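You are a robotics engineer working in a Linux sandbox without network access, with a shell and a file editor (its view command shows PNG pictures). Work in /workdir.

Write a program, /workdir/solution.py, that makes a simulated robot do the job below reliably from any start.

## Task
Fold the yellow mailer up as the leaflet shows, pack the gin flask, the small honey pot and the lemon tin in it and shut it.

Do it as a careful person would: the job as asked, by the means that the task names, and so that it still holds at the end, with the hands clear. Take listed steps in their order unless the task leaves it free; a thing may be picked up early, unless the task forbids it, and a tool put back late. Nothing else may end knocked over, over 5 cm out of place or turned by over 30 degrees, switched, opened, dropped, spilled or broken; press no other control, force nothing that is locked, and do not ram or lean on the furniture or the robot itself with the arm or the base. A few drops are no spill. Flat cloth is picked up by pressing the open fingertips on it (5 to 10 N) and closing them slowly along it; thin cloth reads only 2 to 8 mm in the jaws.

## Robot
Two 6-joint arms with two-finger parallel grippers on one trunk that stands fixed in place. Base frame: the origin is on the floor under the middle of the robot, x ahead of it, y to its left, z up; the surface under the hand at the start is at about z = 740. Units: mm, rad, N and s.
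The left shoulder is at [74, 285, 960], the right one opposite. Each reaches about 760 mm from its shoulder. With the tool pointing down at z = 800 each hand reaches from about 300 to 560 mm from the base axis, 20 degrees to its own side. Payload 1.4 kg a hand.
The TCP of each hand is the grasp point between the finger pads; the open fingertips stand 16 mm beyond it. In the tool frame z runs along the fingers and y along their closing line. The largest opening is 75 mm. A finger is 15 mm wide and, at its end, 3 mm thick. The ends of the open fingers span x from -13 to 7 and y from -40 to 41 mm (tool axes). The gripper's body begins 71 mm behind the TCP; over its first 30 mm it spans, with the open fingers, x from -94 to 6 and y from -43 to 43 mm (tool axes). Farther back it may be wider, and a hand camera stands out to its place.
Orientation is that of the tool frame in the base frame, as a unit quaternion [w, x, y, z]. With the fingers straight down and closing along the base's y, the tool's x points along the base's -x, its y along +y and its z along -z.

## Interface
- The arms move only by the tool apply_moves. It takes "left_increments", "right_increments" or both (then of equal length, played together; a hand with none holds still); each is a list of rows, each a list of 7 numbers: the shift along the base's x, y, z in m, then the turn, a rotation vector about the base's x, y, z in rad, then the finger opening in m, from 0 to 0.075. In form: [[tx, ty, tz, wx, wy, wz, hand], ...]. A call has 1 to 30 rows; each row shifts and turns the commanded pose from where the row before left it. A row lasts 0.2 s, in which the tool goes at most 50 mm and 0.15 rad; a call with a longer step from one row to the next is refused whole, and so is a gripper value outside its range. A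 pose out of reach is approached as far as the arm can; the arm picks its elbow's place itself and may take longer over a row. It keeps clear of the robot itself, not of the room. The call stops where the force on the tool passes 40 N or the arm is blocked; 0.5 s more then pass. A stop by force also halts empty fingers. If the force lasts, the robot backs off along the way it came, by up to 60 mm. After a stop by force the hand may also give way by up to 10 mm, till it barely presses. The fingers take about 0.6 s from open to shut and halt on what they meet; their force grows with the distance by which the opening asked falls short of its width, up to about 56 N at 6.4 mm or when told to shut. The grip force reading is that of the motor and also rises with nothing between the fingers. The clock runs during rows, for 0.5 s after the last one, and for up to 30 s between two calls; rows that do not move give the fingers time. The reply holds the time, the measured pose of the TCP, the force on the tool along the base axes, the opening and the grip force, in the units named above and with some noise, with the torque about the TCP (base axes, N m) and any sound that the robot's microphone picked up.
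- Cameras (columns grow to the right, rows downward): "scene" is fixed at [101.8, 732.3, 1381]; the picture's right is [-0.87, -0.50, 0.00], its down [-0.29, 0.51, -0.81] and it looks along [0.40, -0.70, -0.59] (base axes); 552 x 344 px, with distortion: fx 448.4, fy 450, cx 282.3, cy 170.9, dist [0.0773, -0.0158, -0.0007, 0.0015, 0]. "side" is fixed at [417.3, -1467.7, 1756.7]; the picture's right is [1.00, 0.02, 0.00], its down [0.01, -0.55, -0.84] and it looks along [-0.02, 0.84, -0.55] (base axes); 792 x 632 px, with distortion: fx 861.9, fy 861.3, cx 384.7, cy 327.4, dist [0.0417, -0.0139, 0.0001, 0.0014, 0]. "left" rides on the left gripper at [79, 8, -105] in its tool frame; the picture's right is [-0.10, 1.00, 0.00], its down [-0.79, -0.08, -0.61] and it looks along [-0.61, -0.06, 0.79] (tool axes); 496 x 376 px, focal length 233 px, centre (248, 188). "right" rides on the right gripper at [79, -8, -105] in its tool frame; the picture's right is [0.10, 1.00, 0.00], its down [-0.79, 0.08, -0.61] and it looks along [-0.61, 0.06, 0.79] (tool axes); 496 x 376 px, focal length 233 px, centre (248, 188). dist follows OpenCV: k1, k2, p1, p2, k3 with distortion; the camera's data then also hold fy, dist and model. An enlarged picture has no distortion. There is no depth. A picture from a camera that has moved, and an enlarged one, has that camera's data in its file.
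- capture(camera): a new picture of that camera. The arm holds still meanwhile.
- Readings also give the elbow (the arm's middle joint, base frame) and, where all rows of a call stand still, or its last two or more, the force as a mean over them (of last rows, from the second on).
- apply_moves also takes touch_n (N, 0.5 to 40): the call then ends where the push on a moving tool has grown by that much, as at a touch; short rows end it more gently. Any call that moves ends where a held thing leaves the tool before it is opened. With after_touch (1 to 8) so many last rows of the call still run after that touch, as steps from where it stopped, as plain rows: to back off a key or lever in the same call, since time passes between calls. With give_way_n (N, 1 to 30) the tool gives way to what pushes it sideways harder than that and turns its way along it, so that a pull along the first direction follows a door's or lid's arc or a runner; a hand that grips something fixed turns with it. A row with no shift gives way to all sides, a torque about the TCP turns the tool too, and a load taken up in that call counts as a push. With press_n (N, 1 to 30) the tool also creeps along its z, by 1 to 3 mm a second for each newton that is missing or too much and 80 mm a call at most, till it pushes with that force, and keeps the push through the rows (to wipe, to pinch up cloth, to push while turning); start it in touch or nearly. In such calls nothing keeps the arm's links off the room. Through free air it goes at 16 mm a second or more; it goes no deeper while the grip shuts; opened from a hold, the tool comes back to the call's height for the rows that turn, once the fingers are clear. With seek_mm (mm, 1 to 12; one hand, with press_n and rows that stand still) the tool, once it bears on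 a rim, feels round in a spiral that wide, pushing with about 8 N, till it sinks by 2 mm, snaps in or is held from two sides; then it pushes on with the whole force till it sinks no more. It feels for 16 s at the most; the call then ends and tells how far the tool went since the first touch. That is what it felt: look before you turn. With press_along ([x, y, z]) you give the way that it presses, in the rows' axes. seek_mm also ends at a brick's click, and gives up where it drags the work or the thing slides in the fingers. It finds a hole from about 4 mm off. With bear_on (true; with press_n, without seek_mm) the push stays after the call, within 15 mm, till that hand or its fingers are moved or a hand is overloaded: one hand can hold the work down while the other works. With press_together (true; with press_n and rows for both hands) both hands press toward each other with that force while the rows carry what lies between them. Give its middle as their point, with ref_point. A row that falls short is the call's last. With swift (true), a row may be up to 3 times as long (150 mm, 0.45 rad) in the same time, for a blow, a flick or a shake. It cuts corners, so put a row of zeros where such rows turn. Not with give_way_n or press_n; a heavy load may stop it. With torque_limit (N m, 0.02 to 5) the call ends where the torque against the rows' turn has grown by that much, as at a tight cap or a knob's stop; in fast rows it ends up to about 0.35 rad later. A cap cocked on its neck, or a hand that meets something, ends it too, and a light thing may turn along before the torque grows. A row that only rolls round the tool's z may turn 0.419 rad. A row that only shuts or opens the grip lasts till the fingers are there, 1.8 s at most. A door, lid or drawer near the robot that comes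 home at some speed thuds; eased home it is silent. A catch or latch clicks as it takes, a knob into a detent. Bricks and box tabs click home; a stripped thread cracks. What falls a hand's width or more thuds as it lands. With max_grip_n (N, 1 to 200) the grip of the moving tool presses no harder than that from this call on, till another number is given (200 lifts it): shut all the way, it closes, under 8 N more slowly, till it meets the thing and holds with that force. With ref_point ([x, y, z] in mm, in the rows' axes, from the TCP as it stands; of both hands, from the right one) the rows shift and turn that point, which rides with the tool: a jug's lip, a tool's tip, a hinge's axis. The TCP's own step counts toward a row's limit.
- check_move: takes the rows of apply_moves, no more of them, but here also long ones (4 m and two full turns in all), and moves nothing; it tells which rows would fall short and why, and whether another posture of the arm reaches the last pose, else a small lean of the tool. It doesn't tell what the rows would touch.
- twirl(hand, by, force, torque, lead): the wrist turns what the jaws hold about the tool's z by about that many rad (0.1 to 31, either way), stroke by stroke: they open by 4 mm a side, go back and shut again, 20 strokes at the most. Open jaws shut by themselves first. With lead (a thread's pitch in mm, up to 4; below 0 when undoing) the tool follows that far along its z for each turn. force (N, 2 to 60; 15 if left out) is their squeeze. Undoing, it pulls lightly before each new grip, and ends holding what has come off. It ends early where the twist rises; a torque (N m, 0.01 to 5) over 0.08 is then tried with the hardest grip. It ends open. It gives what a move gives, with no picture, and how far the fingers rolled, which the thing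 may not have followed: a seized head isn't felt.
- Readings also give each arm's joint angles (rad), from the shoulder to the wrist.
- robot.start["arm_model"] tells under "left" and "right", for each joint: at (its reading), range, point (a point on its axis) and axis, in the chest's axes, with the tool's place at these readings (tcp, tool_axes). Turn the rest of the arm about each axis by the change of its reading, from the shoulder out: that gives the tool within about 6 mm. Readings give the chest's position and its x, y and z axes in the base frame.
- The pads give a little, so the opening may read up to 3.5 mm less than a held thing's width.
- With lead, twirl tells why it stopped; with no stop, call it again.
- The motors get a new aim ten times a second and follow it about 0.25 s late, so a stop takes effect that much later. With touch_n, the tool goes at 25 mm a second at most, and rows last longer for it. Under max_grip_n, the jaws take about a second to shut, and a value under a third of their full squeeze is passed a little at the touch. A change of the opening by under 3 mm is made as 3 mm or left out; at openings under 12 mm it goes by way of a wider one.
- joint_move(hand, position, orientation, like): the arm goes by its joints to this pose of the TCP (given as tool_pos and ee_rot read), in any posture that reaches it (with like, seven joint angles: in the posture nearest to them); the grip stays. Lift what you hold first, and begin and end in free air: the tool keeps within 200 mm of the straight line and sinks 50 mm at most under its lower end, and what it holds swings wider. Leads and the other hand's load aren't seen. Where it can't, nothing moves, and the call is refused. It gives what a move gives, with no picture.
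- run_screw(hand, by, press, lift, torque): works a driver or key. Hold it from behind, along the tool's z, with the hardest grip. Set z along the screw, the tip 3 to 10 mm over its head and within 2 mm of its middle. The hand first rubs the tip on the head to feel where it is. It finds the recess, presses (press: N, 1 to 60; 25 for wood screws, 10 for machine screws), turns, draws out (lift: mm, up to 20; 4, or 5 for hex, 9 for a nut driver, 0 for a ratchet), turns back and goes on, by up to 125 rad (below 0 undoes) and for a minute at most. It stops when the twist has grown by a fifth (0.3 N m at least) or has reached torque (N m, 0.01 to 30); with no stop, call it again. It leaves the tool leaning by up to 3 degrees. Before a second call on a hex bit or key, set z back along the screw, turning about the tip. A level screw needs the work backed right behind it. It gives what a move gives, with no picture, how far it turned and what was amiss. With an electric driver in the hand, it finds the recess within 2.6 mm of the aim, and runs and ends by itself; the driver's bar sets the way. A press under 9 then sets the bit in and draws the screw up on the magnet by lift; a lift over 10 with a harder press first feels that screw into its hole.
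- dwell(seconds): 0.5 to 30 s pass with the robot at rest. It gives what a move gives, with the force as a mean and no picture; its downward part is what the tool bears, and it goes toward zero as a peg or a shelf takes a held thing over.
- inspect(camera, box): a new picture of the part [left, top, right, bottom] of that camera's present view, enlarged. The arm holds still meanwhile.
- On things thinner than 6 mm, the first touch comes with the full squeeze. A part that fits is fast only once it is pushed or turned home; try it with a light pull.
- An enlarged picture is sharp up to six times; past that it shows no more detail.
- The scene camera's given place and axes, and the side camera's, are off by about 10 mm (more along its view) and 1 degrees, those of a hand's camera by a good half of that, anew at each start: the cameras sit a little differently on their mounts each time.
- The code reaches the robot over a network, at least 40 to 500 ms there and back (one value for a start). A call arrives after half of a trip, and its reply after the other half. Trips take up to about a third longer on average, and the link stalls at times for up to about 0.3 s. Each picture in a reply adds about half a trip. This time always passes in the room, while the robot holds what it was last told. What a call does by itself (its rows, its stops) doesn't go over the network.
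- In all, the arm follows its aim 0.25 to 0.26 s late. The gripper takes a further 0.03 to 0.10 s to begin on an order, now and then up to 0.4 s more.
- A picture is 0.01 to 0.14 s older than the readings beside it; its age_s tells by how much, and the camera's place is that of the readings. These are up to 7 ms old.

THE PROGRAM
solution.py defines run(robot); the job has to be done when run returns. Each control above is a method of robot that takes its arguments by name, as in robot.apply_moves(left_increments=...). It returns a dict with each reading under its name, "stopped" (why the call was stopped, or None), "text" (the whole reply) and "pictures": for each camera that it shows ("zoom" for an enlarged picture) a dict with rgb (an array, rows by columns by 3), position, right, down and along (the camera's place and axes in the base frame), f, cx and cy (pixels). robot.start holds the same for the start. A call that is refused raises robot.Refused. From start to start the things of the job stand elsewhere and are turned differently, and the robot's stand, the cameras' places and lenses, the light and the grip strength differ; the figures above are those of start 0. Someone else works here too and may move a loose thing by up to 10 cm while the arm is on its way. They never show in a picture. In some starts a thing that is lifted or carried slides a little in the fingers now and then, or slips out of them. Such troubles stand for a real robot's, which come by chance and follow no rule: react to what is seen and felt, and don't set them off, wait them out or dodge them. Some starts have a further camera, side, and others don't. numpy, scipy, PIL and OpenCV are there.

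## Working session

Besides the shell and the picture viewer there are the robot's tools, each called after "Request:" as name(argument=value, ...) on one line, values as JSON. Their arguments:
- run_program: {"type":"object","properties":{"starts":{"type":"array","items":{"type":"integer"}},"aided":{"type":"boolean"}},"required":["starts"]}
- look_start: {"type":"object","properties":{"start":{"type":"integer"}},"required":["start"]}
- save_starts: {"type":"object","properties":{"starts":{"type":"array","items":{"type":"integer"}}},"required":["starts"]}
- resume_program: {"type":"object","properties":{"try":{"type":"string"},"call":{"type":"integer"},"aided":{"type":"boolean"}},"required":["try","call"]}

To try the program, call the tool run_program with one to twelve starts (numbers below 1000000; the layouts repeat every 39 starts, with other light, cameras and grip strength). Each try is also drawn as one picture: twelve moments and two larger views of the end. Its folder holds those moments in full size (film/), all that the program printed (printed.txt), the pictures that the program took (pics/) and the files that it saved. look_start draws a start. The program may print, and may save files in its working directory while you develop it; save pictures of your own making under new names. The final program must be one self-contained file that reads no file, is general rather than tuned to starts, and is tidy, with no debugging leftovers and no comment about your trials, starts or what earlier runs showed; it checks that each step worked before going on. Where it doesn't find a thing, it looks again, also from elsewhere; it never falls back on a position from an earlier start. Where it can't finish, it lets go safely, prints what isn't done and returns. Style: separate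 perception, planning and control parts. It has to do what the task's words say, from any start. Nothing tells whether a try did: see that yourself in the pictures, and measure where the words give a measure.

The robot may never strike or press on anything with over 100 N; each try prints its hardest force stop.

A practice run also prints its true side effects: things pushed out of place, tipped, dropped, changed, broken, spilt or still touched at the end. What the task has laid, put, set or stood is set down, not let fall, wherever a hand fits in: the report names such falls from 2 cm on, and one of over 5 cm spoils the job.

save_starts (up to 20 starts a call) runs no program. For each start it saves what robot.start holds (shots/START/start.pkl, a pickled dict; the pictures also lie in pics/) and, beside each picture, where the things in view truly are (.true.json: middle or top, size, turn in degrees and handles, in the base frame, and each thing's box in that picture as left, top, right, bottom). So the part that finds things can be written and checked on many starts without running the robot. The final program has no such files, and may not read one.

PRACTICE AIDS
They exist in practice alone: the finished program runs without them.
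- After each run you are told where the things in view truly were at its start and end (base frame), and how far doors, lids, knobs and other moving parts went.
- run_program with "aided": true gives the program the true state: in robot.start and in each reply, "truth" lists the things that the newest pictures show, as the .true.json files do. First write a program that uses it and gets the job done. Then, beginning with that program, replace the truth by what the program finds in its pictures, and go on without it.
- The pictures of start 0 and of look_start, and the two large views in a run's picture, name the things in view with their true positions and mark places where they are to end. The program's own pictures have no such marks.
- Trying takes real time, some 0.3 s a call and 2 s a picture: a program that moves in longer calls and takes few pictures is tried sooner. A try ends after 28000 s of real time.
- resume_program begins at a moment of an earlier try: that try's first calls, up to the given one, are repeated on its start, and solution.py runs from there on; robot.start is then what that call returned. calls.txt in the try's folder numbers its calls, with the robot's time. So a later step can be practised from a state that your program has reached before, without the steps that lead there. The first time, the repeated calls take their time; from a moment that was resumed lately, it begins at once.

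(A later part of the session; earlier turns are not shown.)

```bash
cd /workdir; cat > /tmp/a.py <<'E'
import json,pickle,numpy as np
for s in range(39):
    st=pickle.load(open(f'shots/{s}/start.pkl','rb'))
    th={}
    for c in st['pictures']:
        try:
            for t in json.load(open(f'shots/{s}/pics/000_{c}.true.json'))['things']: th.setdefault(t['name'],t)
        except Exception as e: print(e)
    print(s,list(st['pictures']),st['left_tool_pos'],st['right_tool_pos'],st['chest position'], st['pictures']['scene']['position'])
    for n,t in th.items():
        if 'size' in t and 'inside' not in n: print('    ',n,t.get('centre'),t['size'],t['yaw'],t.get('tilt'),t.get('foot_top_z'))
    print('     others', [n for n in th if 'size' not in th[n] and not any(k in n for k in ['front ear','front wall','outer wall','wall top','inner wall','back ear'])])
E
python3 /tmp/a.py
```

```text
0 ['scene', 'right', 'left', 'side'] [272.5, 27.5, 953.7] [303.9, -250.6, 1005.5] [0.1, 0.1, 959.9] [ 101.8  732.3 1381. ]
     yellow mailer [398.0, -63.0, 741.0] [186.0, 108.0, 3.0] -98.0 0 [740.0, 743.0]
     gin flask [425.0, 259.0, 751.0] [54.0, 108.0, 23.0] 180.0 0 [740.0, 763.0]
     small honey pot [303.0, -439.0, 756.0] [41.0, 41.0, 33.0] 156.0 0 [740.0, 773.0]
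     lemon tin [421.0, -387.0, 749.0] [52.0, 52.0, 19.0] 136.0 0 [740.0, 759.0]
     others []
1 ['scene', 'right', 'left', 'side'] [314.1, 110.2, 982.0] [352.6, -174.2, 952.0] [0.1, -0.0, 960.0] [  41.6  655.5 1610.4]
     yellow mailer [367.0, -8.0, 741.0] [186.0, 108.0, 3.0] -72.0 0 [740.0, 743.0]
     gin flask [357.0, 418.0, 751.0] [54.0, 108.0, 23.0] -175.0 0 [740.0, 763.0]
     small honey pot [506.0, -270.0, 756.0] [41.0, 41.0, 33.0] 35.0 0 [740.0, 773.0]
     lemon tin [581.0, -136.0, 749.0] [52.0, 52.0, 19.0] -76.0 0 [740.0, 759.0]
     others []
2 ['scene', 'right', 'left', 'side'] [266.2, 57.1, 989.2] [291.4, -162.3, 980.8] [-0.1, -0.2, 959.9] [2.0000e-01 7.7880e+02 1.3994e+03]
     yellow mailer [287.0, -20.0, 741.0] [186.0, 108.0, 3.0] -83.0 0 [740.0, 743.0]
     gin flask [414.0, 304.0, 751.0] [54.0, 108.0, 23.0] -98.0 0 [740.0, 763.0]
     small honey pot [298.0, -332.0, 756.0] [41.0, 41.0, 33.0] 17.0 0 [740.0, 773.0]
     lemon tin [546.0, -157.0, 749.0] [52.0, 52.0, 19.0] -135.0 0 [740.0, 759.0]
     others []
3 ['scene', 'right', 'left', 'side'] [273.0, -4.9, 954.7] [276.8, -280.5, 1018.0] [-0.2, 0.0, 960.2] [ 104.   695.8 1526.7]
     yellow mailer [313.0, -54.0, 741.0] [186.0, 108.0, 3.0] -86.0 0 [740.0, 743.0]
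     gin flask [350.0, 309.0, 751.0] [54.0, 108.0, 23.0] -67.0 0 [740.0, 763.0]
     small honey pot [252.0, -378.0, 756.0] [41.0, 41.0, 33.0] 10.0 0 [740.0, 773.0]
     lemon tin [386.0, -423.0, 749.0] [52.0, 52.0, 19.0] 128.0 0 [740.0, 759.0]
     others ['yellow mailer back wall']
4 ['scene', 'right', 'left', 'side'] [270.6, -20.1, 954.2] [288.3, -268.4, 1008.7] [-0.2, 0.0, 960.1] [  35.2  747.5 1442.9]
     yellow mailer [461.0, -142.0, 741.0] [186.0, 108.0, 3.0] -77.0 0 [740.0, 743.0]
     gin flask [354.0, 108.0, 751.0] [54.0, 108.0, 23.0] -19.0 0 [740.0, 763.0]
     small honey pot [589.0, -407.0, 756.0] [41.0, 41.0, 33.0] 69.0 0 [740.0, 773.0]
     lemon tin [344.0, -404.0, 749.0] [52.0, 52.0, 19.0] -134.0 0 [740.0, 759.0]
     others ['yellow mailer back wall']
5 ['scene', 'right', 'left', 'side'] [273.9, -10.7, 954.7] [309.4, -397.6, 992.9] [0.2, 0.1, 960.1] [ 151.8  776.5 1429.9]
     yellow mailer [391.0, -113.0, 741.0] [186.0, 108.0, 3.0] -73.0 0 [740.0, 743.0]
     gin flask [308.0, 240.0, 751.0] [54.0, 108.0, 23.0] 102.0 0 [740.0, 763.0]
     small honey pot [253.0, -370.0, 756.0] [41.0, 41.0, 33.0] -145.0 0 [740.0, 773.0]
     lemon tin [322.0, -481.0, 749.0] [52.0, 52.0, 19.0] 105.0 0 [740.0, 759.0]
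     others ['yellow mailer back wall', 'yellow mailer left lid wing']
6 ['scene', 'right', 'left', 'side'] [271.4, 34.6, 952.8] [364.9, -322.7, 951.9] [-0.2, -0.0, 960.0] [  45.6  855.  1401.6]
     yellow mailer [270.0, -53.0, 741.0] [186.0, 108.0, 3.0] -105.0 0 [740.0, 743.0]
     gin flask [254.0, 336.0, 751.0] [54.0, 108.0, 23.0] 137.0 0 [740.0, 763.0]
     small honey pot [241.0, -408.0, 756.0] [41.0, 41.0, 33.0] -35.0 0 [740.0, 773.0]
     lemon tin [372.0, -299.0, 749.0] [52.0, 52.0, 19.0] -60.0 0 [740.0, 759.0]
     others ['yellow mailer right lid wing', 'yellow mailer back wall']
7 ['scene', 'right', 'left', 'side'] [268.0, 47.9, 953.8] [344.3, -292.3, 952.8] [0.1, 0.1, 959.8] [ 345.6  703.1 1532.1]
     yellow mailer [519.0, -76.0, 741.0] [186.0, 108.0, 3.0] 147.0 0 [740.0, 743.0]
     gin flask [466.0, 217.0, 751.0] [54.0, 108.0, 23.0] -43.0 0 [740.0, 763.0]
     small honey pot [628.0, -288.0, 756.0] [41.0, 41.0, 33.0] 13.0 0 [740.0, 773.0]
     lemon tin [511.0, -379.0, 749.0] [52.0, 52.0, 19.0] 145.0 0 [740.0, 759.0]
     others ['yellow mailer tuck flap', 'yellow mailer lid', 'yellow mailer right lid wing', 'yellow mailer left lid wing', 'yellow mailer back wall']
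8 ['scene', 'right', 'left', 'side'] [323.0, 91.9, 953.0] [279.2, -182.7, 1014.2] [0.1, 0.1, 960.0] [  -7.1  789.6 1344.4]
     yellow mailer [417.0, -54.0, 741.0] [186.0, 108.0, 3.0] -100.0 0 [740.0, 743.0]
     gin flask [462.0, 353.0, 751.0] [54.0, 108.0, 23.0] -76.0 0 [740.0, 763.0]
     small honey pot [307.0, -256.0, 756.0] [41.0, 41.0, 33.0] -70.0 0 [740.0, 773.0]
     lemon tin [510.0, -301.0, 749.0] [52.0, 52.0, 19.0] 97.0 0 [740.0, 759.0]
     others ['yellow mailer back wall']
9 ['scene', 'right', 'left', 'side'] [357.0, 167.5, 953.1] [264.5, -63.4, 1007.6] [0.1, -0.0, 960.0] [ -34.3  805.7 1475. ]
     yellow mailer [410.0, 96.0, 741.0] [186.0, 108.0, 3.0] -109.0 0 [740.0, 743.0]
     gin flask [415.0, 417.0, 751.0] [54.0, 108.0, 23.0] 67.0 0 [740.0, 763.0]
     small honey pot [317.0, -305.0, 756.0] [41.0, 41.0, 33.0] -50.0 0 [740.0, 773.0]
     lemon tin [332.0, -223.0, 749.0] [52.0, 52.0, 19.0] 72.0 0 [740.0, 759.0]
     others ['yellow mailer back wall']
10 ['scene', 'right', 'left', 'side'] [343.1, 201.1, 954.6] [258.7, -90.3, 1005.0] [0.0, -0.2, 960.1] [ -22.5  839.1 1416.9]
     yellow mailer [360.0, 49.0, 741.0] [186.0, 108.0, 3.0] -114.0 0 [740.0, 743.0]
     gin flask [317.0, 467.0, 751.0] [54.0, 108.0, 23.0] 25.0 0 [740.0, 763.0]
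     small honey pot [427.0, -210.0, 756.0] [41.0, 41.0, 33.0] 176.0 0 [740.0, 773.0]
     lemon tin [404.0, -285.0, 749.0] [52.0, 52.0, 19.0] -103.0 0 [740.0, 759.0]
     others []
11 ['scene', 'right', 'left', 'side'] [262.9, 77.2, 1010.3] [323.1, -223.8, 977.4] [0.2, 0.0, 960.0] [ -52.9  682.3 1380.6]
     yellow mailer [362.0, -7.0, 741.0] [186.0, 108.0, 3.0] -117.0 0 [740.0, 743.0]
     gin flask [366.0, 239.0, 751.0] [54.0, 108.0, 23.0] -101.0 0 [740.0, 763.0]
     small honey pot [551.0, -395.0, 756.0] [41.0, 41.0, 33.0] 159.0 0 [740.0, 773.0]
     lemon tin [415.0, -273.0, 749.0] [52.0, 52.0, 19.0] 69.0 0 [740.0, 759.0]
     others ['yellow mailer right lid wing', 'yellow mailer back wall']
12 ['scene', 'right', 'left', 'side'] [289.9, 170.0, 1000.9] [354.8, -171.3, 951.9] [0.0, 0.0, 960.0] [  76.8  726.1 1576.2]
     yellow mailer [394.0, 69.0, 741.0] [186.0, 108.0, 3.0] -101.0 0 [740.0, 743.0]
     gin flask [431.0, 491.0, 751.0] [54.0, 108.0, 23.0] -18.0 0 [740.0, 763.0]
     small honey pot [466.0, -341.0, 756.0] [41.0, 41.0, 33.0] 50.0 0 [740.0, 773.0]
     lemon tin [426.0, -219.0, 749.0] [52.0, 52.0, 19.0] -16.0 0 [740.0, 759.0]
     others ['yellow mailer right lid wing']
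13 ['scene', 'right', 'left', 'side'] [265.4, 66.2, 983.2] [347.8, -185.8, 953.2] [0.0, -0.0, 960.0] [ 205.1  725.4 1514.8]
     yellow mailer [453.0, -29.0, 741.0] [186.0, 108.0, 3.0] -73.0 0 [740.0, 743.0]
     gin flask [423.0, 276.0, 751.0] [54.0, 108.0, 23.0] -70.0 0 [740.0, 763.0]
     small honey pot [348.0, -233.0, 756.0] [41.0, 41.0, 33.0] 45.0 0 [740.0, 773.0]
     lemon tin [485.0, -360.0, 749.0] [52.0, 52.0, 19.0] 51.0 0 [740.0, 759.0]
     others ['yellow mailer back wall']
14 ['scene', 'right', 'left', 'side'] [306.0, 132.3, 993.1] [314.4, -109.6, 952.7] [0.0, 0.0, 960.0] [ 531.4  927.8 1383. ]
     yellow mailer [306.0, -25.0, 741.0] [186.0, 108.0, 3.0] -75.0 0 [740.0, 743.0]
     gin flask [389.0, 431.0, 751.0] [54.0, 108.0, 23.0] -43.0 0 [740.0, 763.0]
     small honey pot [284.0, -232.0, 756.0] [41.0, 41.0, 33.0] -120.0 0 [740.0, 773.0]
     lemon tin [599.0, -106.0, 749.0] [52.0, 52.0, 19.0] 99.0 0 [740.0, 759.0]
     others ['yellow mailer back wall']
15 ['scene', 'right', 'left', 'side'] [352.8, 179.8, 952.0] [312.1, -121.4, 978.9] [0.0, -0.2, 959.9] [  39.3  818.4 1455.3]
     yellow mailer [337.0, 66.0, 741.0] [186.0, 108.0, 3.0] -115.0 0 [740.0, 743.0]
     gin flask [336.0, 398.0, 751.0] [54.0, 108.0, 23.0] 106.0 0 [740.0, 763.0]
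     small honey pot [316.0, -317.0, 756.0] [41.0, 41.0, 33.0] 111.0 0 [740.0, 773.0]
     lemon tin [388.0, -194.0, 749.0] [52.0, 52.0, 19.0] 87.0 0 [740.0, 759.0]
     others ['yellow mailer back wall']
16 ['scene', 'right', 'left', 'side'] [273.4, 22.0, 953.6] [347.5, -349.3, 952.6] [0.1, 0.2, 960.0] [ 516.   704.1 1600.3]
     yellow mailer [415.0, -78.0, 741.0] [186.0, 108.0, 3.0] -64.0 0 [740.0, 743.0]
     gin flask [402.0, 212.0, 751.0] [54.0, 108.0, 23.0] 113.0 0 [740.0, 763.0]
     small honey pot [392.0, -304.0, 756.0] [41.0, 41.0, 33.0] 156.0 0 [740.0, 773.0]
     lemon tin [302.0, -422.0, 749.0] [52.0, 52.0, 19.0] -156.0 0 [740.0, 759.0]
     others ['yellow mailer back wall']
17 ['scene', 'right', 'left', 'side'] [313.8, 117.3, 985.4] [309.3, -122.4, 952.1] [-0.1, -0.1, 960.0] [ 280.5 1142.2 2298.4]
     yellow mailer [281.0, 12.0, 741.0] [186.0, 108.0, 3.0] -87.0 0 [740.0, 743.0]
     gin flask [315.0, 422.0, 751.0] [54.0, 108.0, 23.0] 54.0 0 [740.0, 763.0]
     small honey pot [459.0, -295.0, 756.0] [41.0, 41.0, 33.0] 79.0 0 [740.0, 773.0]
     lemon tin [512.0, -172.0, 749.0] [52.0, 52.0, 19.0] 28.0 0 [740.0, 759.0]
     others ['yellow mailer right lid wing', 'yellow mailer back wall']
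18 ['scene', 'right', 'left', 'side'] [273.3, 24.2, 952.4] [313.2, -238.6, 951.6] [-0.1, -0.1, 960.0] [ 282.2  637.9 1586.3]
     yellow mailer [441.0, -104.0, 741.0] [186.0, 108.0, 3.0] -85.0 0 [740.0, 743.0]
     gin flask [408.0, 312.0, 751.0] [54.0, 108.0, 23.0] 60.0 0 [740.0, 763.0]
     small honey pot [512.0, -345.0, 756.0] [41.0, 41.0, 33.0] 71.0 0 [740.0, 773.0]
     lemon tin [346.0, -357.0, 749.0] [52.0, 52.0, 19.0] 134.0 0 [740.0, 759.0]
     others []
19 ['scene', 'right', 'left', 'side'] [263.9, 77.1, 1013.4] [298.2, -148.8, 983.0] [0.1, 0.1, 959.8] [  95.1  836.9 1445.7]
     yellow mailer [440.0, 28.0, 741.0] [186.0, 108.0, 3.0] 144.0 0 [740.0, 743.0]
     gin flask [418.0, 396.0, 751.0] [54.0, 108.0, 23.0] -13.0 0 [740.0, 763.0]
     small honey pot [588.0, -256.0, 756.0] [41.0, 41.0, 33.0] 159.0 0 [740.0, 773.0]
     lemon tin [471.0, -347.0, 749.0] [52.0, 52.0, 19.0] 143.0 0 [740.0, 759.0]
     others ['yellow mailer tuck flap', 'yellow mailer lid', 'yellow mailer right lid wing', 'yellow mailer left lid wing', 'yellow mailer back wall']
20 ['scene', 'right', 'left', 'side'] [270.6, -23.9, 954.0] [291.0, -265.3, 951.0] [0.1, 0.2, 960.0] [ 192.6  763.2 1452.8]
     yellow mailer [305.0, -70.0, 741.0] [186.0, 108.0, 3.0] -106.0 0 [740.0, 743.0]
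     gin flask [368.0, 192.0, 751.0] [54.0, 108.0, 23.0] 66.0 0 [740.0, 763.0]
     small honey pot [380.0, -368.0, 756.0] [41.0, 41.0, 33.0] 30.0 0 [740.0, 773.0]
     lemon tin [291.0, -455.0, 749.0] [52.0, 52.0, 19.0] -8.0 0 [740.0, 759.0]
     others ['yellow mailer back wall']
21 ['scene', 'right', 'left', 'side'] [271.7, 9.6, 986.1] [330.3, -328.1, 997.2] [-0.0, -0.0, 960.0] [ 531.5  554.1 1629.1]
     yellow mailer [371.0, -103.0, 741.0] [186.0, 108.0, 3.0] -77.0 0 [740.0, 743.0]
     gin flask [439.0, 309.0, 751.0] [54.0, 108.0, 23.0] 152.0 0 [740.0, 763.0]
     small honey pot [508.0, -425.0, 756.0] [41.0, 41.0, 33.0] 2.0 0 [740.0, 773.0]
     lemon tin [383.0, -379.0, 749.0] [52.0, 52.0, 19.0] 82.0 0 [740.0, 759.0]
     others ['yellow mailer back wall']
22 ['scene', 'right', 'left', 'side'] [278.4, 186.2, 1007.6] [268.5, -49.2, 951.8] [-0.0, 0.1, 959.9] [  77.9  935.1 1390.9]
     yellow mailer [405.0, 83.0, 741.0] [186.0, 108.0, 3.0] -64.0 0 [740.0, 743.0]
     gin flask [432.0, 406.0, 751.0] [54.0, 108.0, 23.0] 91.0 0 [740.0, 763.0]
     small honey pot [593.0, -43.0, 756.0] [41.0, 41.0, 33.0] -107.0 0 [740.0, 773.0]
     lemon tin [363.0, -242.0, 749.0] [52.0, 52.0, 19.0] 29.0 0 [740.0, 759.0]
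     others ['yellow mailer back wall']
23 ['scene', 'right', 'left', 'side'] [269.1, 51.5, 1002.7] [298.5, -257.2, 952.7] [0.2, 0.1, 960.1] [ 100.1 1056.9 1545.9]
     yellow mailer [393.0, -169.0, 741.0] [186.0, 108.0, 3.0] 8.0 0 [740.0, 743.0]
     gin flask [443.0, 370.0, 751.0] [54.0, 108.0, 23.0] 154.0 0 [740.0, 763.0]
     small honey pot [570.0, -225.0, 756.0] [41.0, 41.0, 33.0] 102.0 0 [740.0, 773.0]
     lemon tin [413.0, -420.0, 749.0] [52.0, 52.0, 19.0] 49.0 0 [740.0, 759.0]
     others ['yellow mailer left lid wing', 'yellow mailer tuck flap', 'yellow mailer back wall', 'yellow mailer lid']
24 ['scene', 'right', 'left', 'side'] [272.1, -30.0, 975.4] [286.3, -363.8, 1005.3] [-0.1, 0.2, 960.0] [ 537.3  657.1 1536.3]
     yellow mailer [314.0, -152.0, 741.0] [186.0, 108.0, 3.0] -75.0 0 [740.0, 743.0]
     gin flask [384.0, 244.0, 751.0] [54.0, 108.0, 23.0] -179.0 0 [740.0, 763.0]
     small honey pot [394.0, -502.0, 756.0] [41.0, 41.0, 33.0] -44.0 0 [740.0, 773.0]
     lemon tin [537.0, -316.0, 749.0] [52.0, 52.0, 19.0] -7.0 0 [740.0, 759.0]
     others ['yellow mailer back wall']
25 ['scene', 'right', 'left', 'side'] [273.9, -3.7, 954.1] [286.2, -433.6, 952.7] [0.0, 0.1, 960.1] [ 497.9  549.6 1653.9]
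     yellow mailer [331.0, -172.0, 741.0] [186.0, 108.0, 3.0] -89.0 0 [740.0, 743.0]
     gin flask [286.0, 160.0, 751.0] [54.0, 108.0, 23.0] 114.0 0 [740.0, 763.0]
     small honey pot [444.0, -496.0, 756.0] [41.0, 41.0, 33.0] 71.0 0 [740.0, 773.0]
     lemon tin [279.0, -503.0, 749.0] [52.0, 52.0, 19.0] -50.0 0 [740.0, 759.0]
     others []
26 ['scene', 'right', 'left', 'side'] [252.2, 102.4, 1021.2] [298.3, -147.9, 1009.1] [0.1, -0.1, 959.9] [ 276.4  800.2 1498.4]
     yellow mailer [440.0, -12.0, 741.0] [186.0, 108.0, 3.0] -90.0 0 [740.0, 743.0]
     gin flask [458.0, 438.0, 751.0] [54.0, 108.0, 23.0] 159.0 0 [740.0, 763.0]
     small honey pot [481.0, -294.0, 756.0] [41.0, 41.0, 33.0] 135.0 0 [740.0, 773.0]
     lemon tin [652.0, -184.0, 749.0] [52.0, 52.0, 19.0] -98.0 0 [740.0, 759.0]
     others ['yellow mailer back wall']
27 ['scene', 'right', 'left', 'side'] [271.5, 38.5, 952.8] [278.2, -279.1, 950.6] [0.1, 0.0, 959.8] [ 241.2  748.7 1427.4]
     yellow mailer [363.0, -108.0, 741.0] [186.0, 108.0, 3.0] -88.0 0 [740.0, 743.0]
     gin flask [374.0, 228.0, 751.0] [54.0, 108.0, 23.0] 80.0 0 [740.0, 763.0]
     small honey pot [497.0, -276.0, 756.0] [41.0, 41.0, 33.0] -32.0 0 [740.0, 773.0]
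     lemon tin [407.0, -486.0, 749.0] [52.0, 52.0, 19.0] 95.0 0 [740.0, 759.0]
     others []
28 ['scene', 'right', 'left', 'side'] [343.1, 196.4, 952.4] [319.5, -95.3, 953.0] [-0.1, 0.2, 960.0] [ -46.4  747.  1391. ]
     yellow mailer [474.0, 3.0, 741.0] [186.0, 108.0, 3.0] -81.0 0 [740.0, 743.0]
     gin flask [329.0, 405.0, 751.0] [54.0, 108.0, 23.0] 36.0 0 [740.0, 763.0]
     small honey pot [297.0, -264.0, 756.0] [41.0, 41.0, 33.0] 32.0 0 [740.0, 773.0]
     lemon tin [279.0, -26.0, 749.0] [52.0, 52.0, 19.0] 77.0 0 [740.0, 759.0]
     others []
29 ['scene', 'right', 'left', 'side'] [327.4, 74.5, 952.6] [317.5, -232.9, 951.6] [0.2, 0.1, 960.0] [ 471.3  720.8 1576. ]
     yellow mailer [401.0, -20.0, 741.0] [186.0, 108.0, 3.0] -76.0 0 [740.0, 743.0]
     gin flask [346.0, 313.0, 751.0] [54.0, 108.0, 23.0] -55.0 0 [740.0, 763.0]
     small honey pot [472.0, -344.0, 756.0] [41.0, 41.0, 33.0] 55.0 0 [740.0, 773.0]
     lemon tin [394.0, -281.0, 749.0] [52.0, 52.0, 19.0] 110.0 0 [740.0, 759.0]
     others ['yellow mailer back wall']
30 ['scene', 'right', 'left', 'side'] [327.4, 74.1, 952.4] [302.1, -142.2, 973.9] [0.1, 0.2, 959.9] [-266.3  914.7 1612.9]
     yellow mailer [438.0, -47.0, 741.0] [186.0, 108.0, 3.0] -66.0 0 [740.0, 743.0]
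     gin flask [470.0, 350.0, 751.0] [54.0, 108.0, 23.0] -117.0 0 [740.0, 763.0]
     small honey pot [692.0, -195.0, 756.0] [41.0, 41.0, 33.0] 7.0 0 [740.0, 773.0]
     lemon tin [420.0, -313.0, 749.0] [52.0, 52.0, 19.0] -90.0 0 [740.0, 759.0]
     others ['yellow mailer back wall', 'yellow mailer left lid wing']
31 ['scene', 'right', 'left', 'side'] [252.6, 100.7, 1019.4] [329.3, -519.8, 953.1] [0.0, 0.0, 960.2] [   4.8 -465.8 1662.4]
     yellow mailer [468.0, 51.0, 741.0] [186.0, 108.0, 3.0] -119.0 0 [740.0, 743.0]
     gin flask [542.0, 301.0, 751.0] [54.0, 108.0, 23.0] -113.0 0 [740.0, 763.0]
     small honey pot [632.0, -155.0, 756.0] [41.0, 41.0, 33.0] -72.0 0 [740.0, 773.0]
     lemon tin [725.0, -265.0, 749.0] [52.0, 52.0, 19.0] 34.0 0 [740.0, 759.0]
     absinthe glass [465.0, -775.0, 786.0] [58.0, 57.0, 92.0] -90.0 0 [740.0, 832.0]
     others []
32 ['scene', 'right', 'left', 'side'] [254.9, 96.1, 1012.4] [314.5, -109.3, 953.4] [0.0, 0.2, 960.1] [ 108.   759.8 1513.6]
     yellow mailer [444.0, 64.0, 741.0] [186.0, 108.0, 3.0] 136.0 0 [740.0, 743.0]
     gin flask [395.0, 315.0, 751.0] [54.0, 108.0, 23.0] -78.0 0 [740.0, 763.0]
     small honey pot [451.0, -322.0, 756.0] [41.0, 41.0, 33.0] 143.0 0 [740.0, 773.0]
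     lemon tin [478.0, -180.0, 749.0] [52.0, 52.0, 19.0] -137.0 0 [740.0, 759.0]
     others ['yellow mailer tuck flap', 'yellow mailer lid', 'yellow mailer left lid wing', 'yellow mailer back wall', 'yellow mailer right lid wing']
33 ['scene', 'right', 'left', 'side'] [273.6, 17.3, 954.1] [314.5, -237.2, 1007.0] [0.0, 0.2, 960.1] [ 333.7 -941.3 1837. ]
     yellow mailer [462.0, -87.0, 741.0] [186.0, 108.0, 3.0] 148.0 0 [740.0, 743.0]
     gin flask [257.0, 235.0, 751.0] [54.0, 108.0, 23.0] 114.0 0 [740.0, 763.0]
     small honey pot [286.0, -316.0, 756.0] [41.0, 41.0, 33.0] 137.0 0 [740.0, 773.0]
     lemon tin [291.0, -419.0, 749.0] [52.0, 52.0, 19.0] 38.0 0 [740.0, 759.0]
     others ['yellow mailer tuck flap', 'yellow mailer lid', 'yellow mailer right lid wing', 'yellow mailer back wall', 'yellow mailer left lid wing']
34 ['scene', 'right', 'left', 'side'] [319.7, 92.8, 953.0] [270.5, -578.5, 952.6] [0.2, -0.1, 960.0] [  31.7  708.3 1382.3]
     yellow mailer [385.0, -103.0, 741.0] [186.0, 108.0, 3.0] -74.0 0 [740.0, 743.0]
     gin flask [371.0, 342.0, 751.0] [54.0, 108.0, 23.0] -63.0 0 [740.0, 763.0]
     small honey pot [493.0, -355.0, 756.0] [41.0, 41.0, 33.0] -174.0 0 [740.0, 773.0]
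     lemon tin [539.0, -272.0, 749.0] [52.0, 52.0, 19.0] -101.0 0 [740.0, 759.0]
     absinthe glass [315.0, -875.0, 786.0] [58.0, 57.0, 92.0] -90.0 0 [740.0, 832.0]
     others ['yellow mailer left lid wing', 'yellow mailer back wall', 'yellow mailer lid']
35 ['scene', 'right', 'left', 'side'] [272.0, -9.9, 954.5] [305.4, -308.3, 951.4] [0.2, -0.1, 959.9] [  20.   -18.5 1471.6]
     yellow mailer [234.0, -167.0, 742.0] [186.0, 108.0, 3.0] -88.0 0 [740.0, 743.0]
     gin flask [378.0, 203.0, 751.0] [54.0, 108.0, 23.0] -49.0 0 [740.0, 763.0]
     small honey pot [451.0, -296.0, 757.0] [41.0, 41.0, 33.0] 111.0 1 [740.0, 774.0]
     lemon tin [462.0, -382.0, 749.0] [52.0, 52.0, 19.0] -125.0 0 [740.0, 759.0]
     others ['yellow mailer right lid wing', 'yellow mailer left lid wing']
36 ['scene', 'right', 'left', 'side'] [258.0, 85.7, 1006.8] [317.2, -233.1, 1021.7] [-0.2, -0.1, 959.9] [ 544.3  826.4 1451.1]
     yellow mailer [371.0, 23.0, 741.0] [186.0, 108.0, 3.0] 156.0 0 [740.0, 743.0]
     gin flask [309.0, 296.0, 751.0] [54.0, 108.0, 23.0] -167.0 0 [740.0, 763.0]
     small honey pot [376.0, -388.0, 756.0] [41.0, 41.0, 33.0] 73.0 0 [740.0, 773.0]
     lemon tin [468.0, -287.0, 749.0] [52.0, 52.0, 19.0] -69.0 0 [740.0, 759.0]
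     others ['yellow mailer tuck flap', 'yellow mailer left lid wing', 'yellow mailer lid', 'yellow mailer back wall', 'yellow mailer right lid wing']
37 ['scene', 'right', 'left', 'side'] [272.4, 26.6, 952.7] [330.1, -215.5, 995.3] [0.0, 0.0, 959.9] [ 165.1  817.4 1368.8]
     yellow mailer [403.0, -63.0, 741.0] [186.0, 108.0, 3.0] -93.0 0 [740.0, 743.0]
     gin flask [329.0, 352.0, 751.0] [54.0, 108.0, 23.0] -78.0 0 [740.0, 763.0]
     small honey pot [385.0, -358.0, 756.0] [41.0, 41.0, 33.0] -152.0 0 [740.0, 773.0]
     lemon tin [490.0, -364.0, 749.0] [52.0, 52.0, 19.0] 41.0 0 [740.0, 759.0]
     others []
38 ['scene', 'right', 'left', 'side'] [352.6, 178.8, 953.1] [353.4, -173.0, 953.6] [0.2, -0.0, 959.9] [  74.9  848.4 1347.4]
     yellow mailer [339.0, 33.0, 741.0] [186.0, 108.0, 3.0] -86.0 0 [740.0, 743.0]
     gin flask [399.0, 345.0, 751.0] [54.0, 108.0, 23.0] 65.0 0 [740.0, 763.0]
     small honey pot [262.0, -262.0, 756.0] [41.0, 41.0, 33.0] -39.0 0 [740.0, 773.0]
     lemon tin [561.0, -165.0, 749.0] [52.0, 52.0, 19.0] 61.0 0 [740.0, 759.0]
     others ['yellow mailer left lid wing']
```

```bash
cd /workdir; mkdir -p v; cat > /tmp/b.py <<'E'
import pickle,numpy as np,cv2
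for cam in ['scene','left','right']:
  ims=[]
  for s in range(12):
    st=pickle.load(open(f'shots/{s}/start.pkl','rb'))
    im=cv2.resize(st['pictures'][cam]['rgb'][:,:,::-1],(496,376)).copy()
    cv2.putText(im,str(s),(5,20),0,0.7,(0,0,255),2)
    ims.append(im)
  cv2.imwrite(f'v/m_{cam}.png',np.vstack([np.hstack(ims[i:i+4]) for i in range(0,12,4)]))
E
python3 /tmp/b.py
```

```text
(no output)
```

View /workdir/v/m_scene.png

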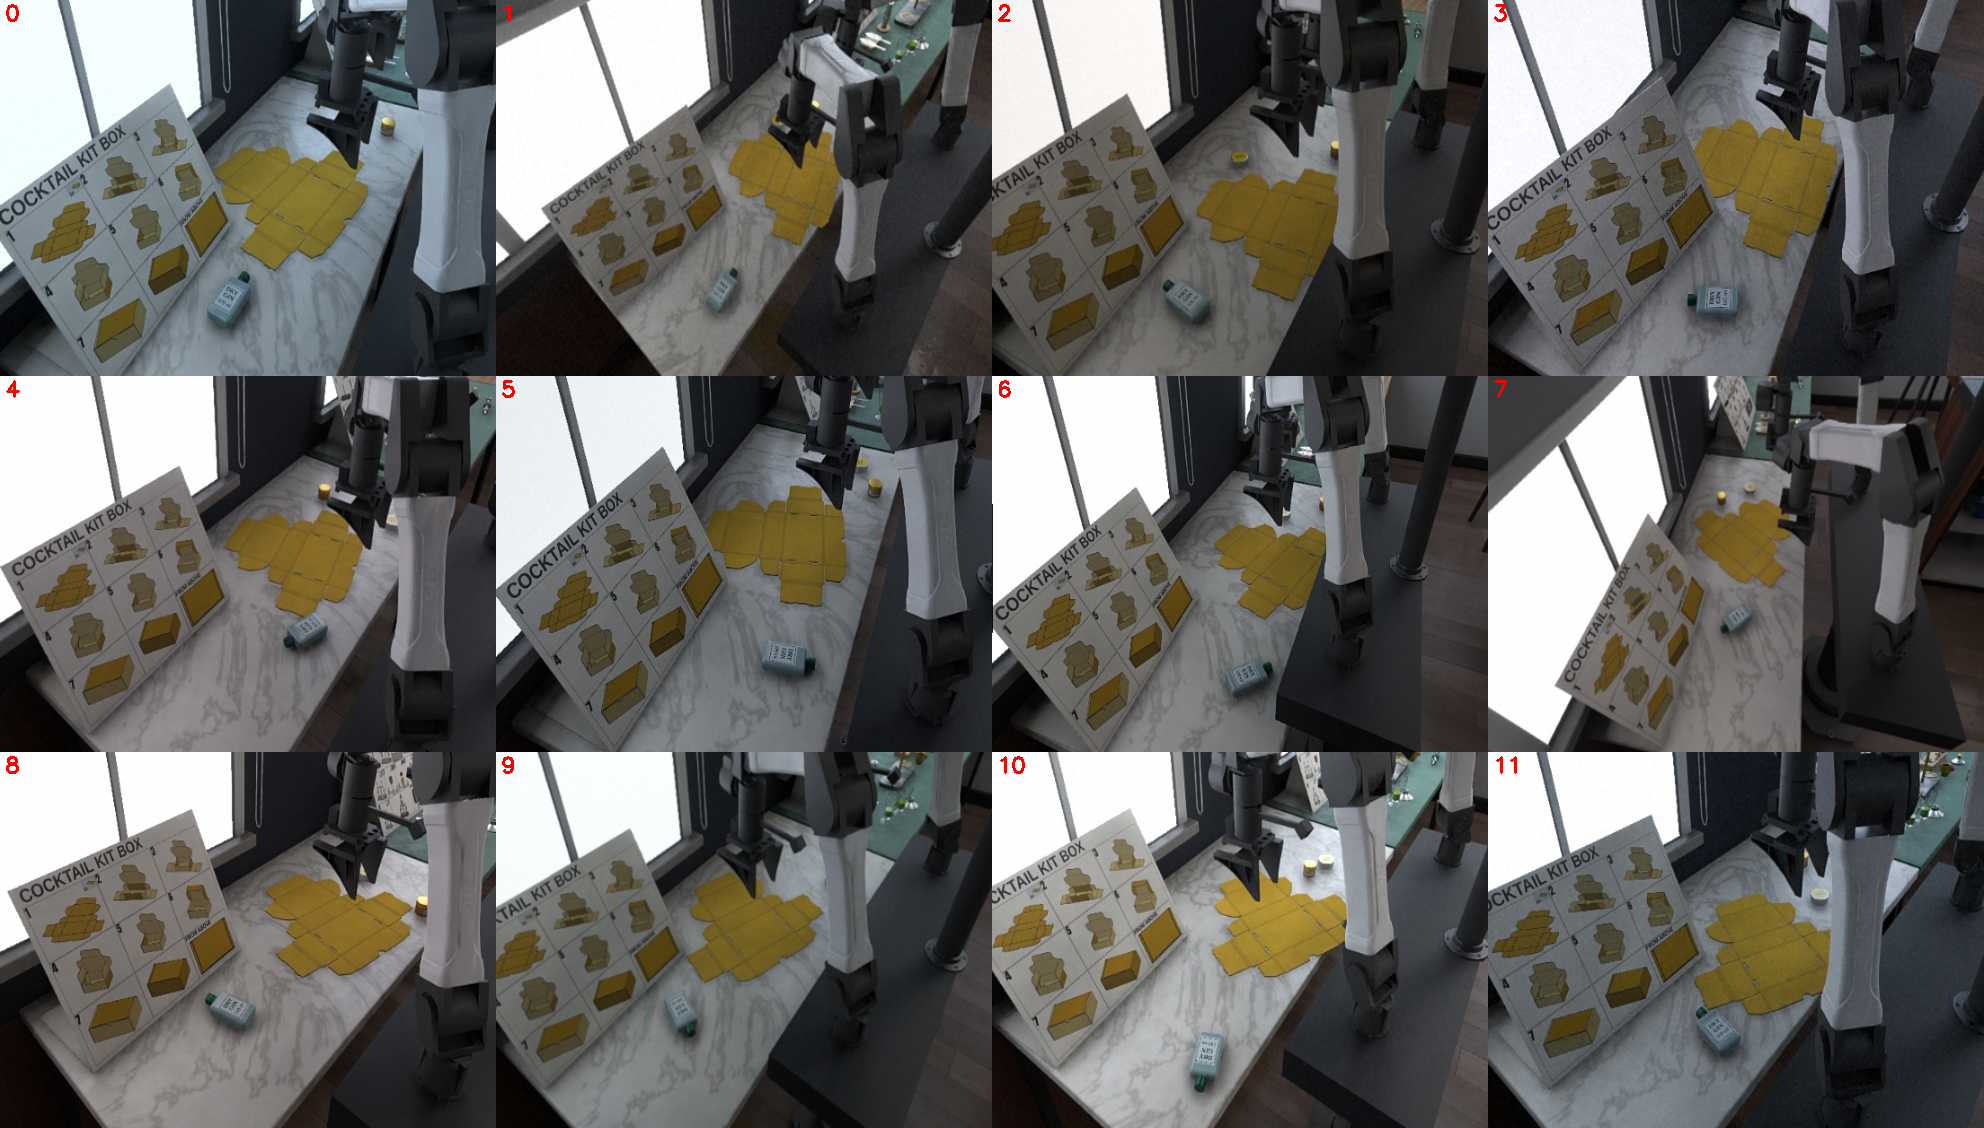

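View /workdir/v/m_left.png

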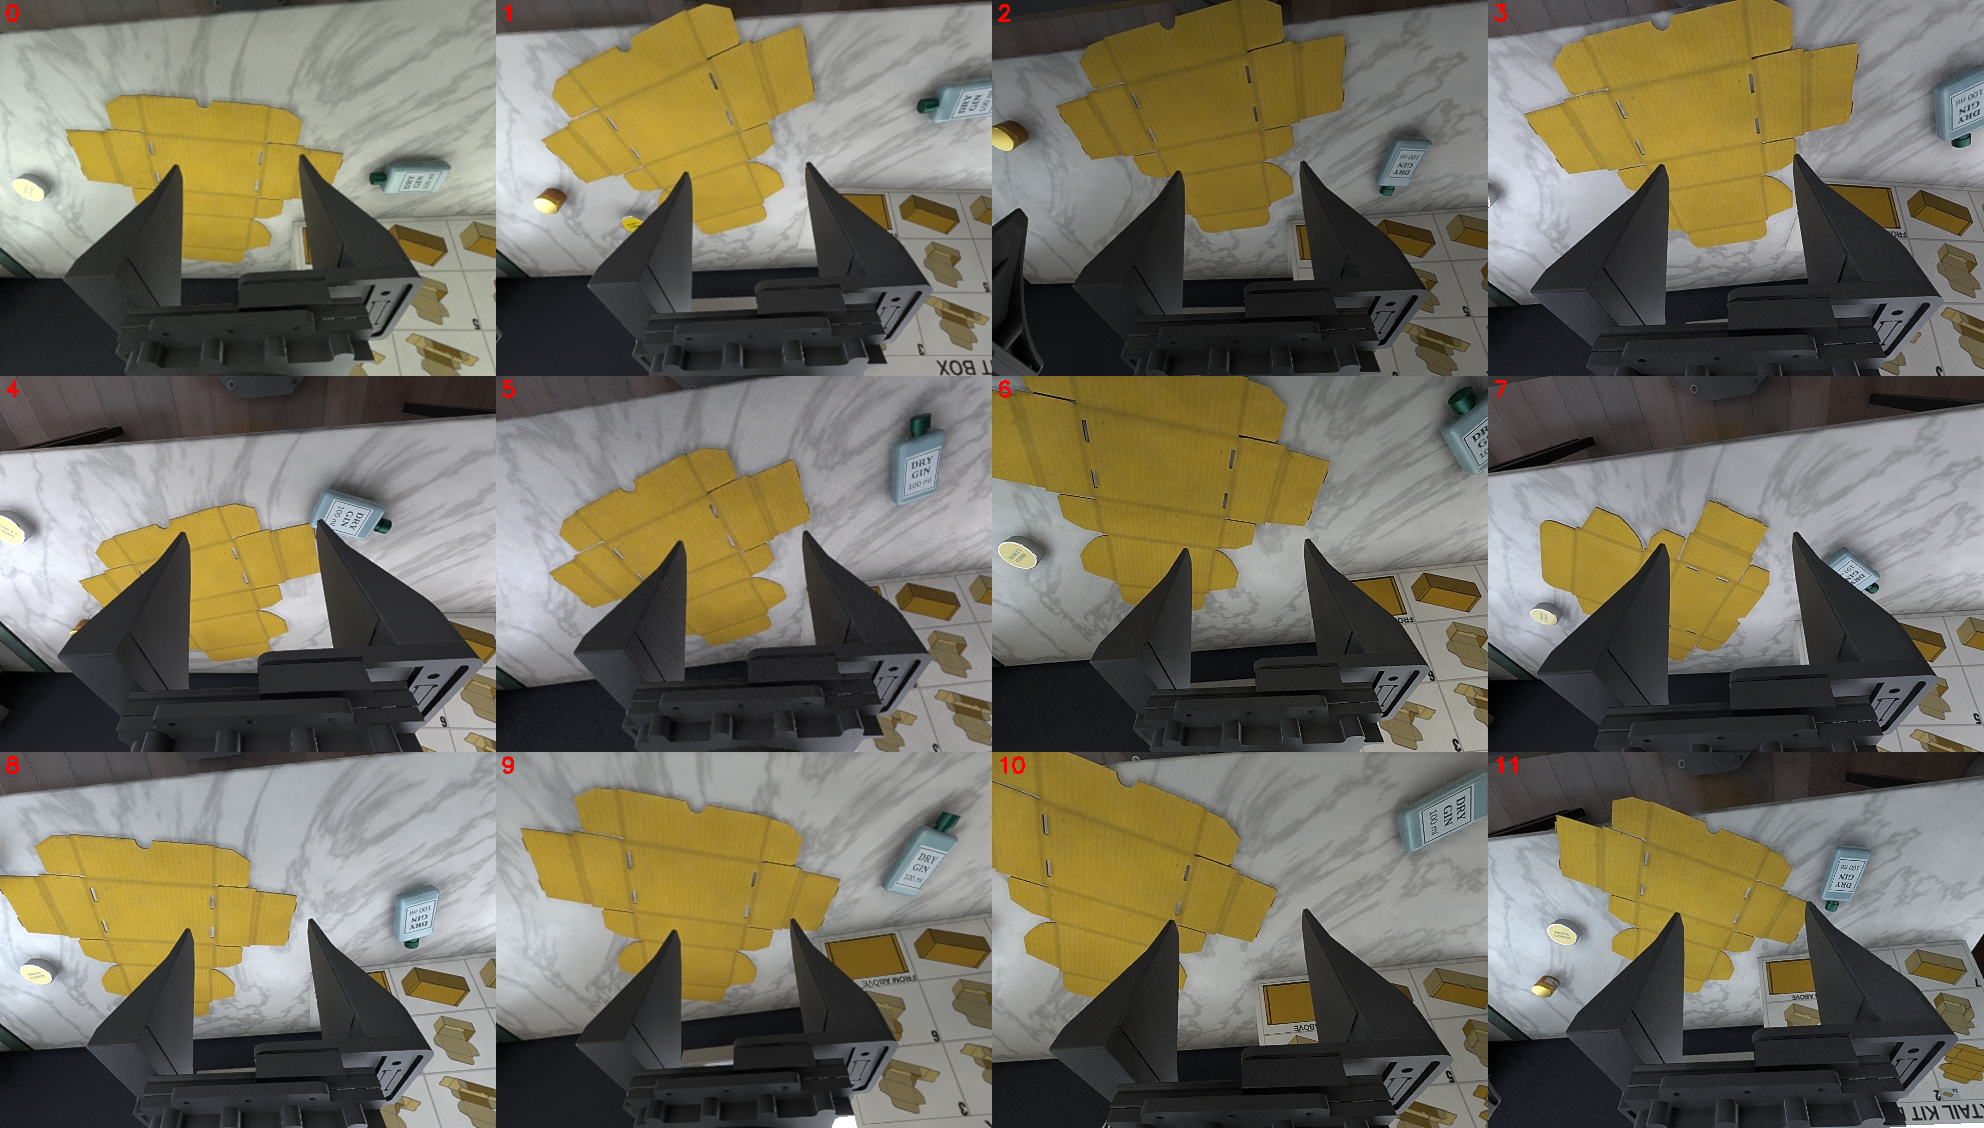

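```bash
cd /workdir; cat > solution.py <<'E'
import numpy as np, cv2
def run(robot):
    for i,b in enumerate([[0,70,270,344],[10,170,130,260],[90,120,190,200],[140,90,220,160],[55,215,155,300],[115,165,205,240],[170,130,240,200],[85,270,185,344],[150,215,235,290],[195,170,265,250],[230,120,420,260]]):
        r=robot.inspect(camera='scene',box=b)
        print(r['pictures']['zoom']['rgb'].shape)
    r=robot.inspect(camera='left',box=[60,80,350,280])
    print(r['text'])
    print([m for m in dir(robot) if not m.startswith('_')])
E
```

```text
(no output)
```

Request:
run_program(starts=[0], aided=true)

```text
start 0: the program ran to its end; ended at 2 s after 12 calls; force stops 0; side effects: none; picture: runs/003_start0/film.png
truly, at the start (base frame, mm): yellow mailer middle [398.0, -63.0, 741.0], turned -98.0 degrees; gin flask middle [425.0, 259.0, 751.0], turned 180.0 degrees; yellow mailer inside top [402.0, -63.0, 743.0], turned -98.0 degrees; small honey pot middle [303.0, -439.0, 756.0], turned 156.0 degrees; lemon tin middle [421.0, -387.0, 749.0], turned 136.0 degrees; yellow mailer left front ear middle [334.0, 62.0, 741.0], turned to -0.0 degrees (shut 90.0, open 0.0); yellow mailer front wall middle [317.0, -50.0, 741.0], turned to 0.0 degrees (shut 90.0, open 0.0); yellow mailer left outer wall middle [416.0, 59.0, 741.0], turned to -0.0 degrees (shut 90.0, open 0.0); yellow mailer left wall top middle [421.0, 91.0, 741.0], turned to 0.0 degrees (shut 90.0, open 0.0); yellow mailer right inner wall middle [371.0, -247.0, 741.0], turned to 0.0 degrees (shut 90.0, open 0.0); yellow mailer right wall top middle [376.0, -216.0, 741.0], turned to 0.0 degrees (shut 90.0, open 0.0); yellow mailer right front ear middle [301.0, -163.0,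 741.0], turned to -0.0 degrees (shut 90.0, open 0.0); yellow mailer right outer wall middle [381.0, -184.0, 741.0], turned to -0.0 degrees (shut 90.0, open 0.0); yellow mailer left inner wall middle [426.0, 122.0, 741.0], turned to 0.0 degrees (shut 90.0, open 0.0); yellow mailer left back ear middle [496.0, 38.0, 741.0], turned to 0.0 degrees (shut 90.0, open 0.0); yellow mailer right back ear middle [463.0, -187.0, 741.0], turned to 0.0 degrees (shut 90.0, open 0.0)
truly, at the end (base frame, mm): yellow mailer middle [398.0, -63.0, 741.0], turned -98.0 degrees; gin flask middle [425.0, 259.0, 751.0], turned 180.0 degrees; yellow mailer inside top [402.0, -63.0, 743.0], turned -98.0 degrees; small honey pot middle [303.0, -439.0, 756.0], turned 156.0 degrees; lemon tin middle [421.0, -387.0, 749.0], turned 136.0 degrees; yellow mailer left front ear middle [334.0, 62.0, 741.0], turned to -0.0 degrees (shut 90.0, open 0.0); yellow mailer front wall middle [317.0, -50.0, 741.0], turned to 0.0 degrees (shut 90.0, open 0.0); yellow mailer left outer wall middle [416.0, 59.0, 741.0], turned to -0.0 degrees (shut 90.0, open 0.0); yellow mailer left wall top middle [421.0, 91.0, 741.0], turned to 0.0 degrees (shut 90.0, open 0.0); yellow mailer right inner wall middle [371.0, -247.0, 741.0], turned to 0.0 degrees (shut 90.0, open 0.0); yellow mailer right wall top middle [376.0, -216.0, 741.0], turned to 0.0 degrees (shut 90.0, open 0.0); yellow mailer right front ear middle [301.0, -163.0, 741.0], turned to -0.0 degrees (shut 90.0, open 0.0); yellow mailer right outer wall middle [381.0, -184.0, 741.0], turned to -0.0 degrees (shut 90.0, open 0.0); yellow mailer left inner wall middle [426.0, 122.0, 741.0], turned to 0.0 degrees (shut 90.0, open 0.0); yellow mailer left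 back ear middle [496.0, 38.0, 741.0], turned to 0.0 degrees (shut 90.0, open 0.0); yellow mailer right back ear middle [463.0, -187.0, 741.0], turned to 0.0 degrees (shut 90.0, open 0.0)
truly, parts that move: yellow mailer left front ear turns from 90 (shut) to 0 (open) degrees: -0 at the start, -0 to -0 on the way, -0 at the end; yellow mailer front wall turns from 90 (shut) to 0 (open) degrees: 0 at the start, 0 to 0 on the way, 0 at the end; yellow mailer left outer wall turns from 90 (shut) to 0 (open) degrees: -0 at the start, -0 to -0 on the way, -0 at the end; yellow mailer left wall top turns from 90 (shut) to 0 (open) degrees: 0 at the start, 0 to 0 on the way, 0 at the end; yellow mailer right inner wall turns from 90 (shut) to 0 (open) degrees: 0 at the start, 0 to 0 on the way, 0 at the end; yellow mailer right wall top turns from 90 (shut) to 0 (open) degrees: 0 at the start, 0 to 0 on the way, 0 at the end; yellow mailer right front ear turns from 90 (shut) to 0 (open) degrees: -0 at the start, -0 to -0 on the way, -0 at the end; yellow mailer right outer wall turns from 90 (shut) to 0 (open) degrees: -0 at the start, -0 to -0 on the way, -0 at the end
(347, 552, 3)
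(347, 552, 3)
(347, 552, 3)
(347, 552, 3)
(347, 552, 3)
(347, 552, 3)
(347, 552, 3)
(347, 552, 3)
(347, 552, 3)
(347, 552, 3)
(347, 552, 3)
1.71 times; it has an f, cx and cy of its own
['Refused', 'start']
```

```bash
cd /workdir; ls -R runs/003_start0 | head -60; cat runs/003_start0/calls.txt | head; python3 -c "
import cv2,glob,numpy as np
fs=sorted(glob.glob('runs/003_start0/pics/*zoom*.png'))
print(fs)
ims=[cv2.resize(cv2.imread(f),(552,347)) for f in fs]
cv2.imwrite('v/a.png',np.vstack([np.hstack(ims[i:i+3]) for i in range(0,12,3)]))
"
```

```text
runs/003_start0:
calls.txt
film
film.png
pics
printed.txt
solution.py

runs/003_start0/film:
00_0s.png
01_0s.png
02_0s.png
03_0s.png
04_0s.png
05_0s.png
06_2s.png
07_2s.png
08_2s.png
09_2s.png
10_2s.png
11_2s.png

runs/003_start0/pics:
000_left.json
000_left.png
000_right.json
000_right.png
000_scene.json
000_scene.png
000_side.json
000_side.png
001_zoom.json
001_zoom.png
002_zoom.json
002_zoom.png
003_zoom.json
003_zoom.png
004_zoom.json
004_zoom.png
005_zoom.json
005_zoom.png
006_zoom.json
006_zoom.png
007_zoom.json
007_zoom.png
008_zoom.json
008_zoom.png
009_zoom.json
009_zoom.png
010_zoom.json
010_zoom.png
011_zoom.json
011_zoom.png
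012_zoom.json
012_zoom.png
1 0.1 s inspect
2 0.3 s inspect
3 0.4 s inspect
4 0.6 s inspect
5 0.8 s inspect
6 0.9 s inspect
7 1.1 s inspect
8 1.3 s inspect
9 1.4 s inspect
10 1.6 s inspect
['runs/003_start0/pics/001_zoom.png', 'runs/003_start0/pics/002_zoom.png', 'runs/003_start0/pics/003_zoom.png', 'runs/003_start0/pics/004_zoom.png', 'runs/003_start0/pics/005_zoom.png', 'runs/003_start0/pics/006_zoom.png', 'runs/003_start0/pics/007_zoom.png', 'runs/003_start0/pics/008_zoom.png', 'runs/003_start0/pics/009_zoom.png', 'runs/003_start0/pics/010_zoom.png', 'runs/003_start0/pics/011_zoom.png', 'runs/003_start0/pics/012_zoom.png']
```

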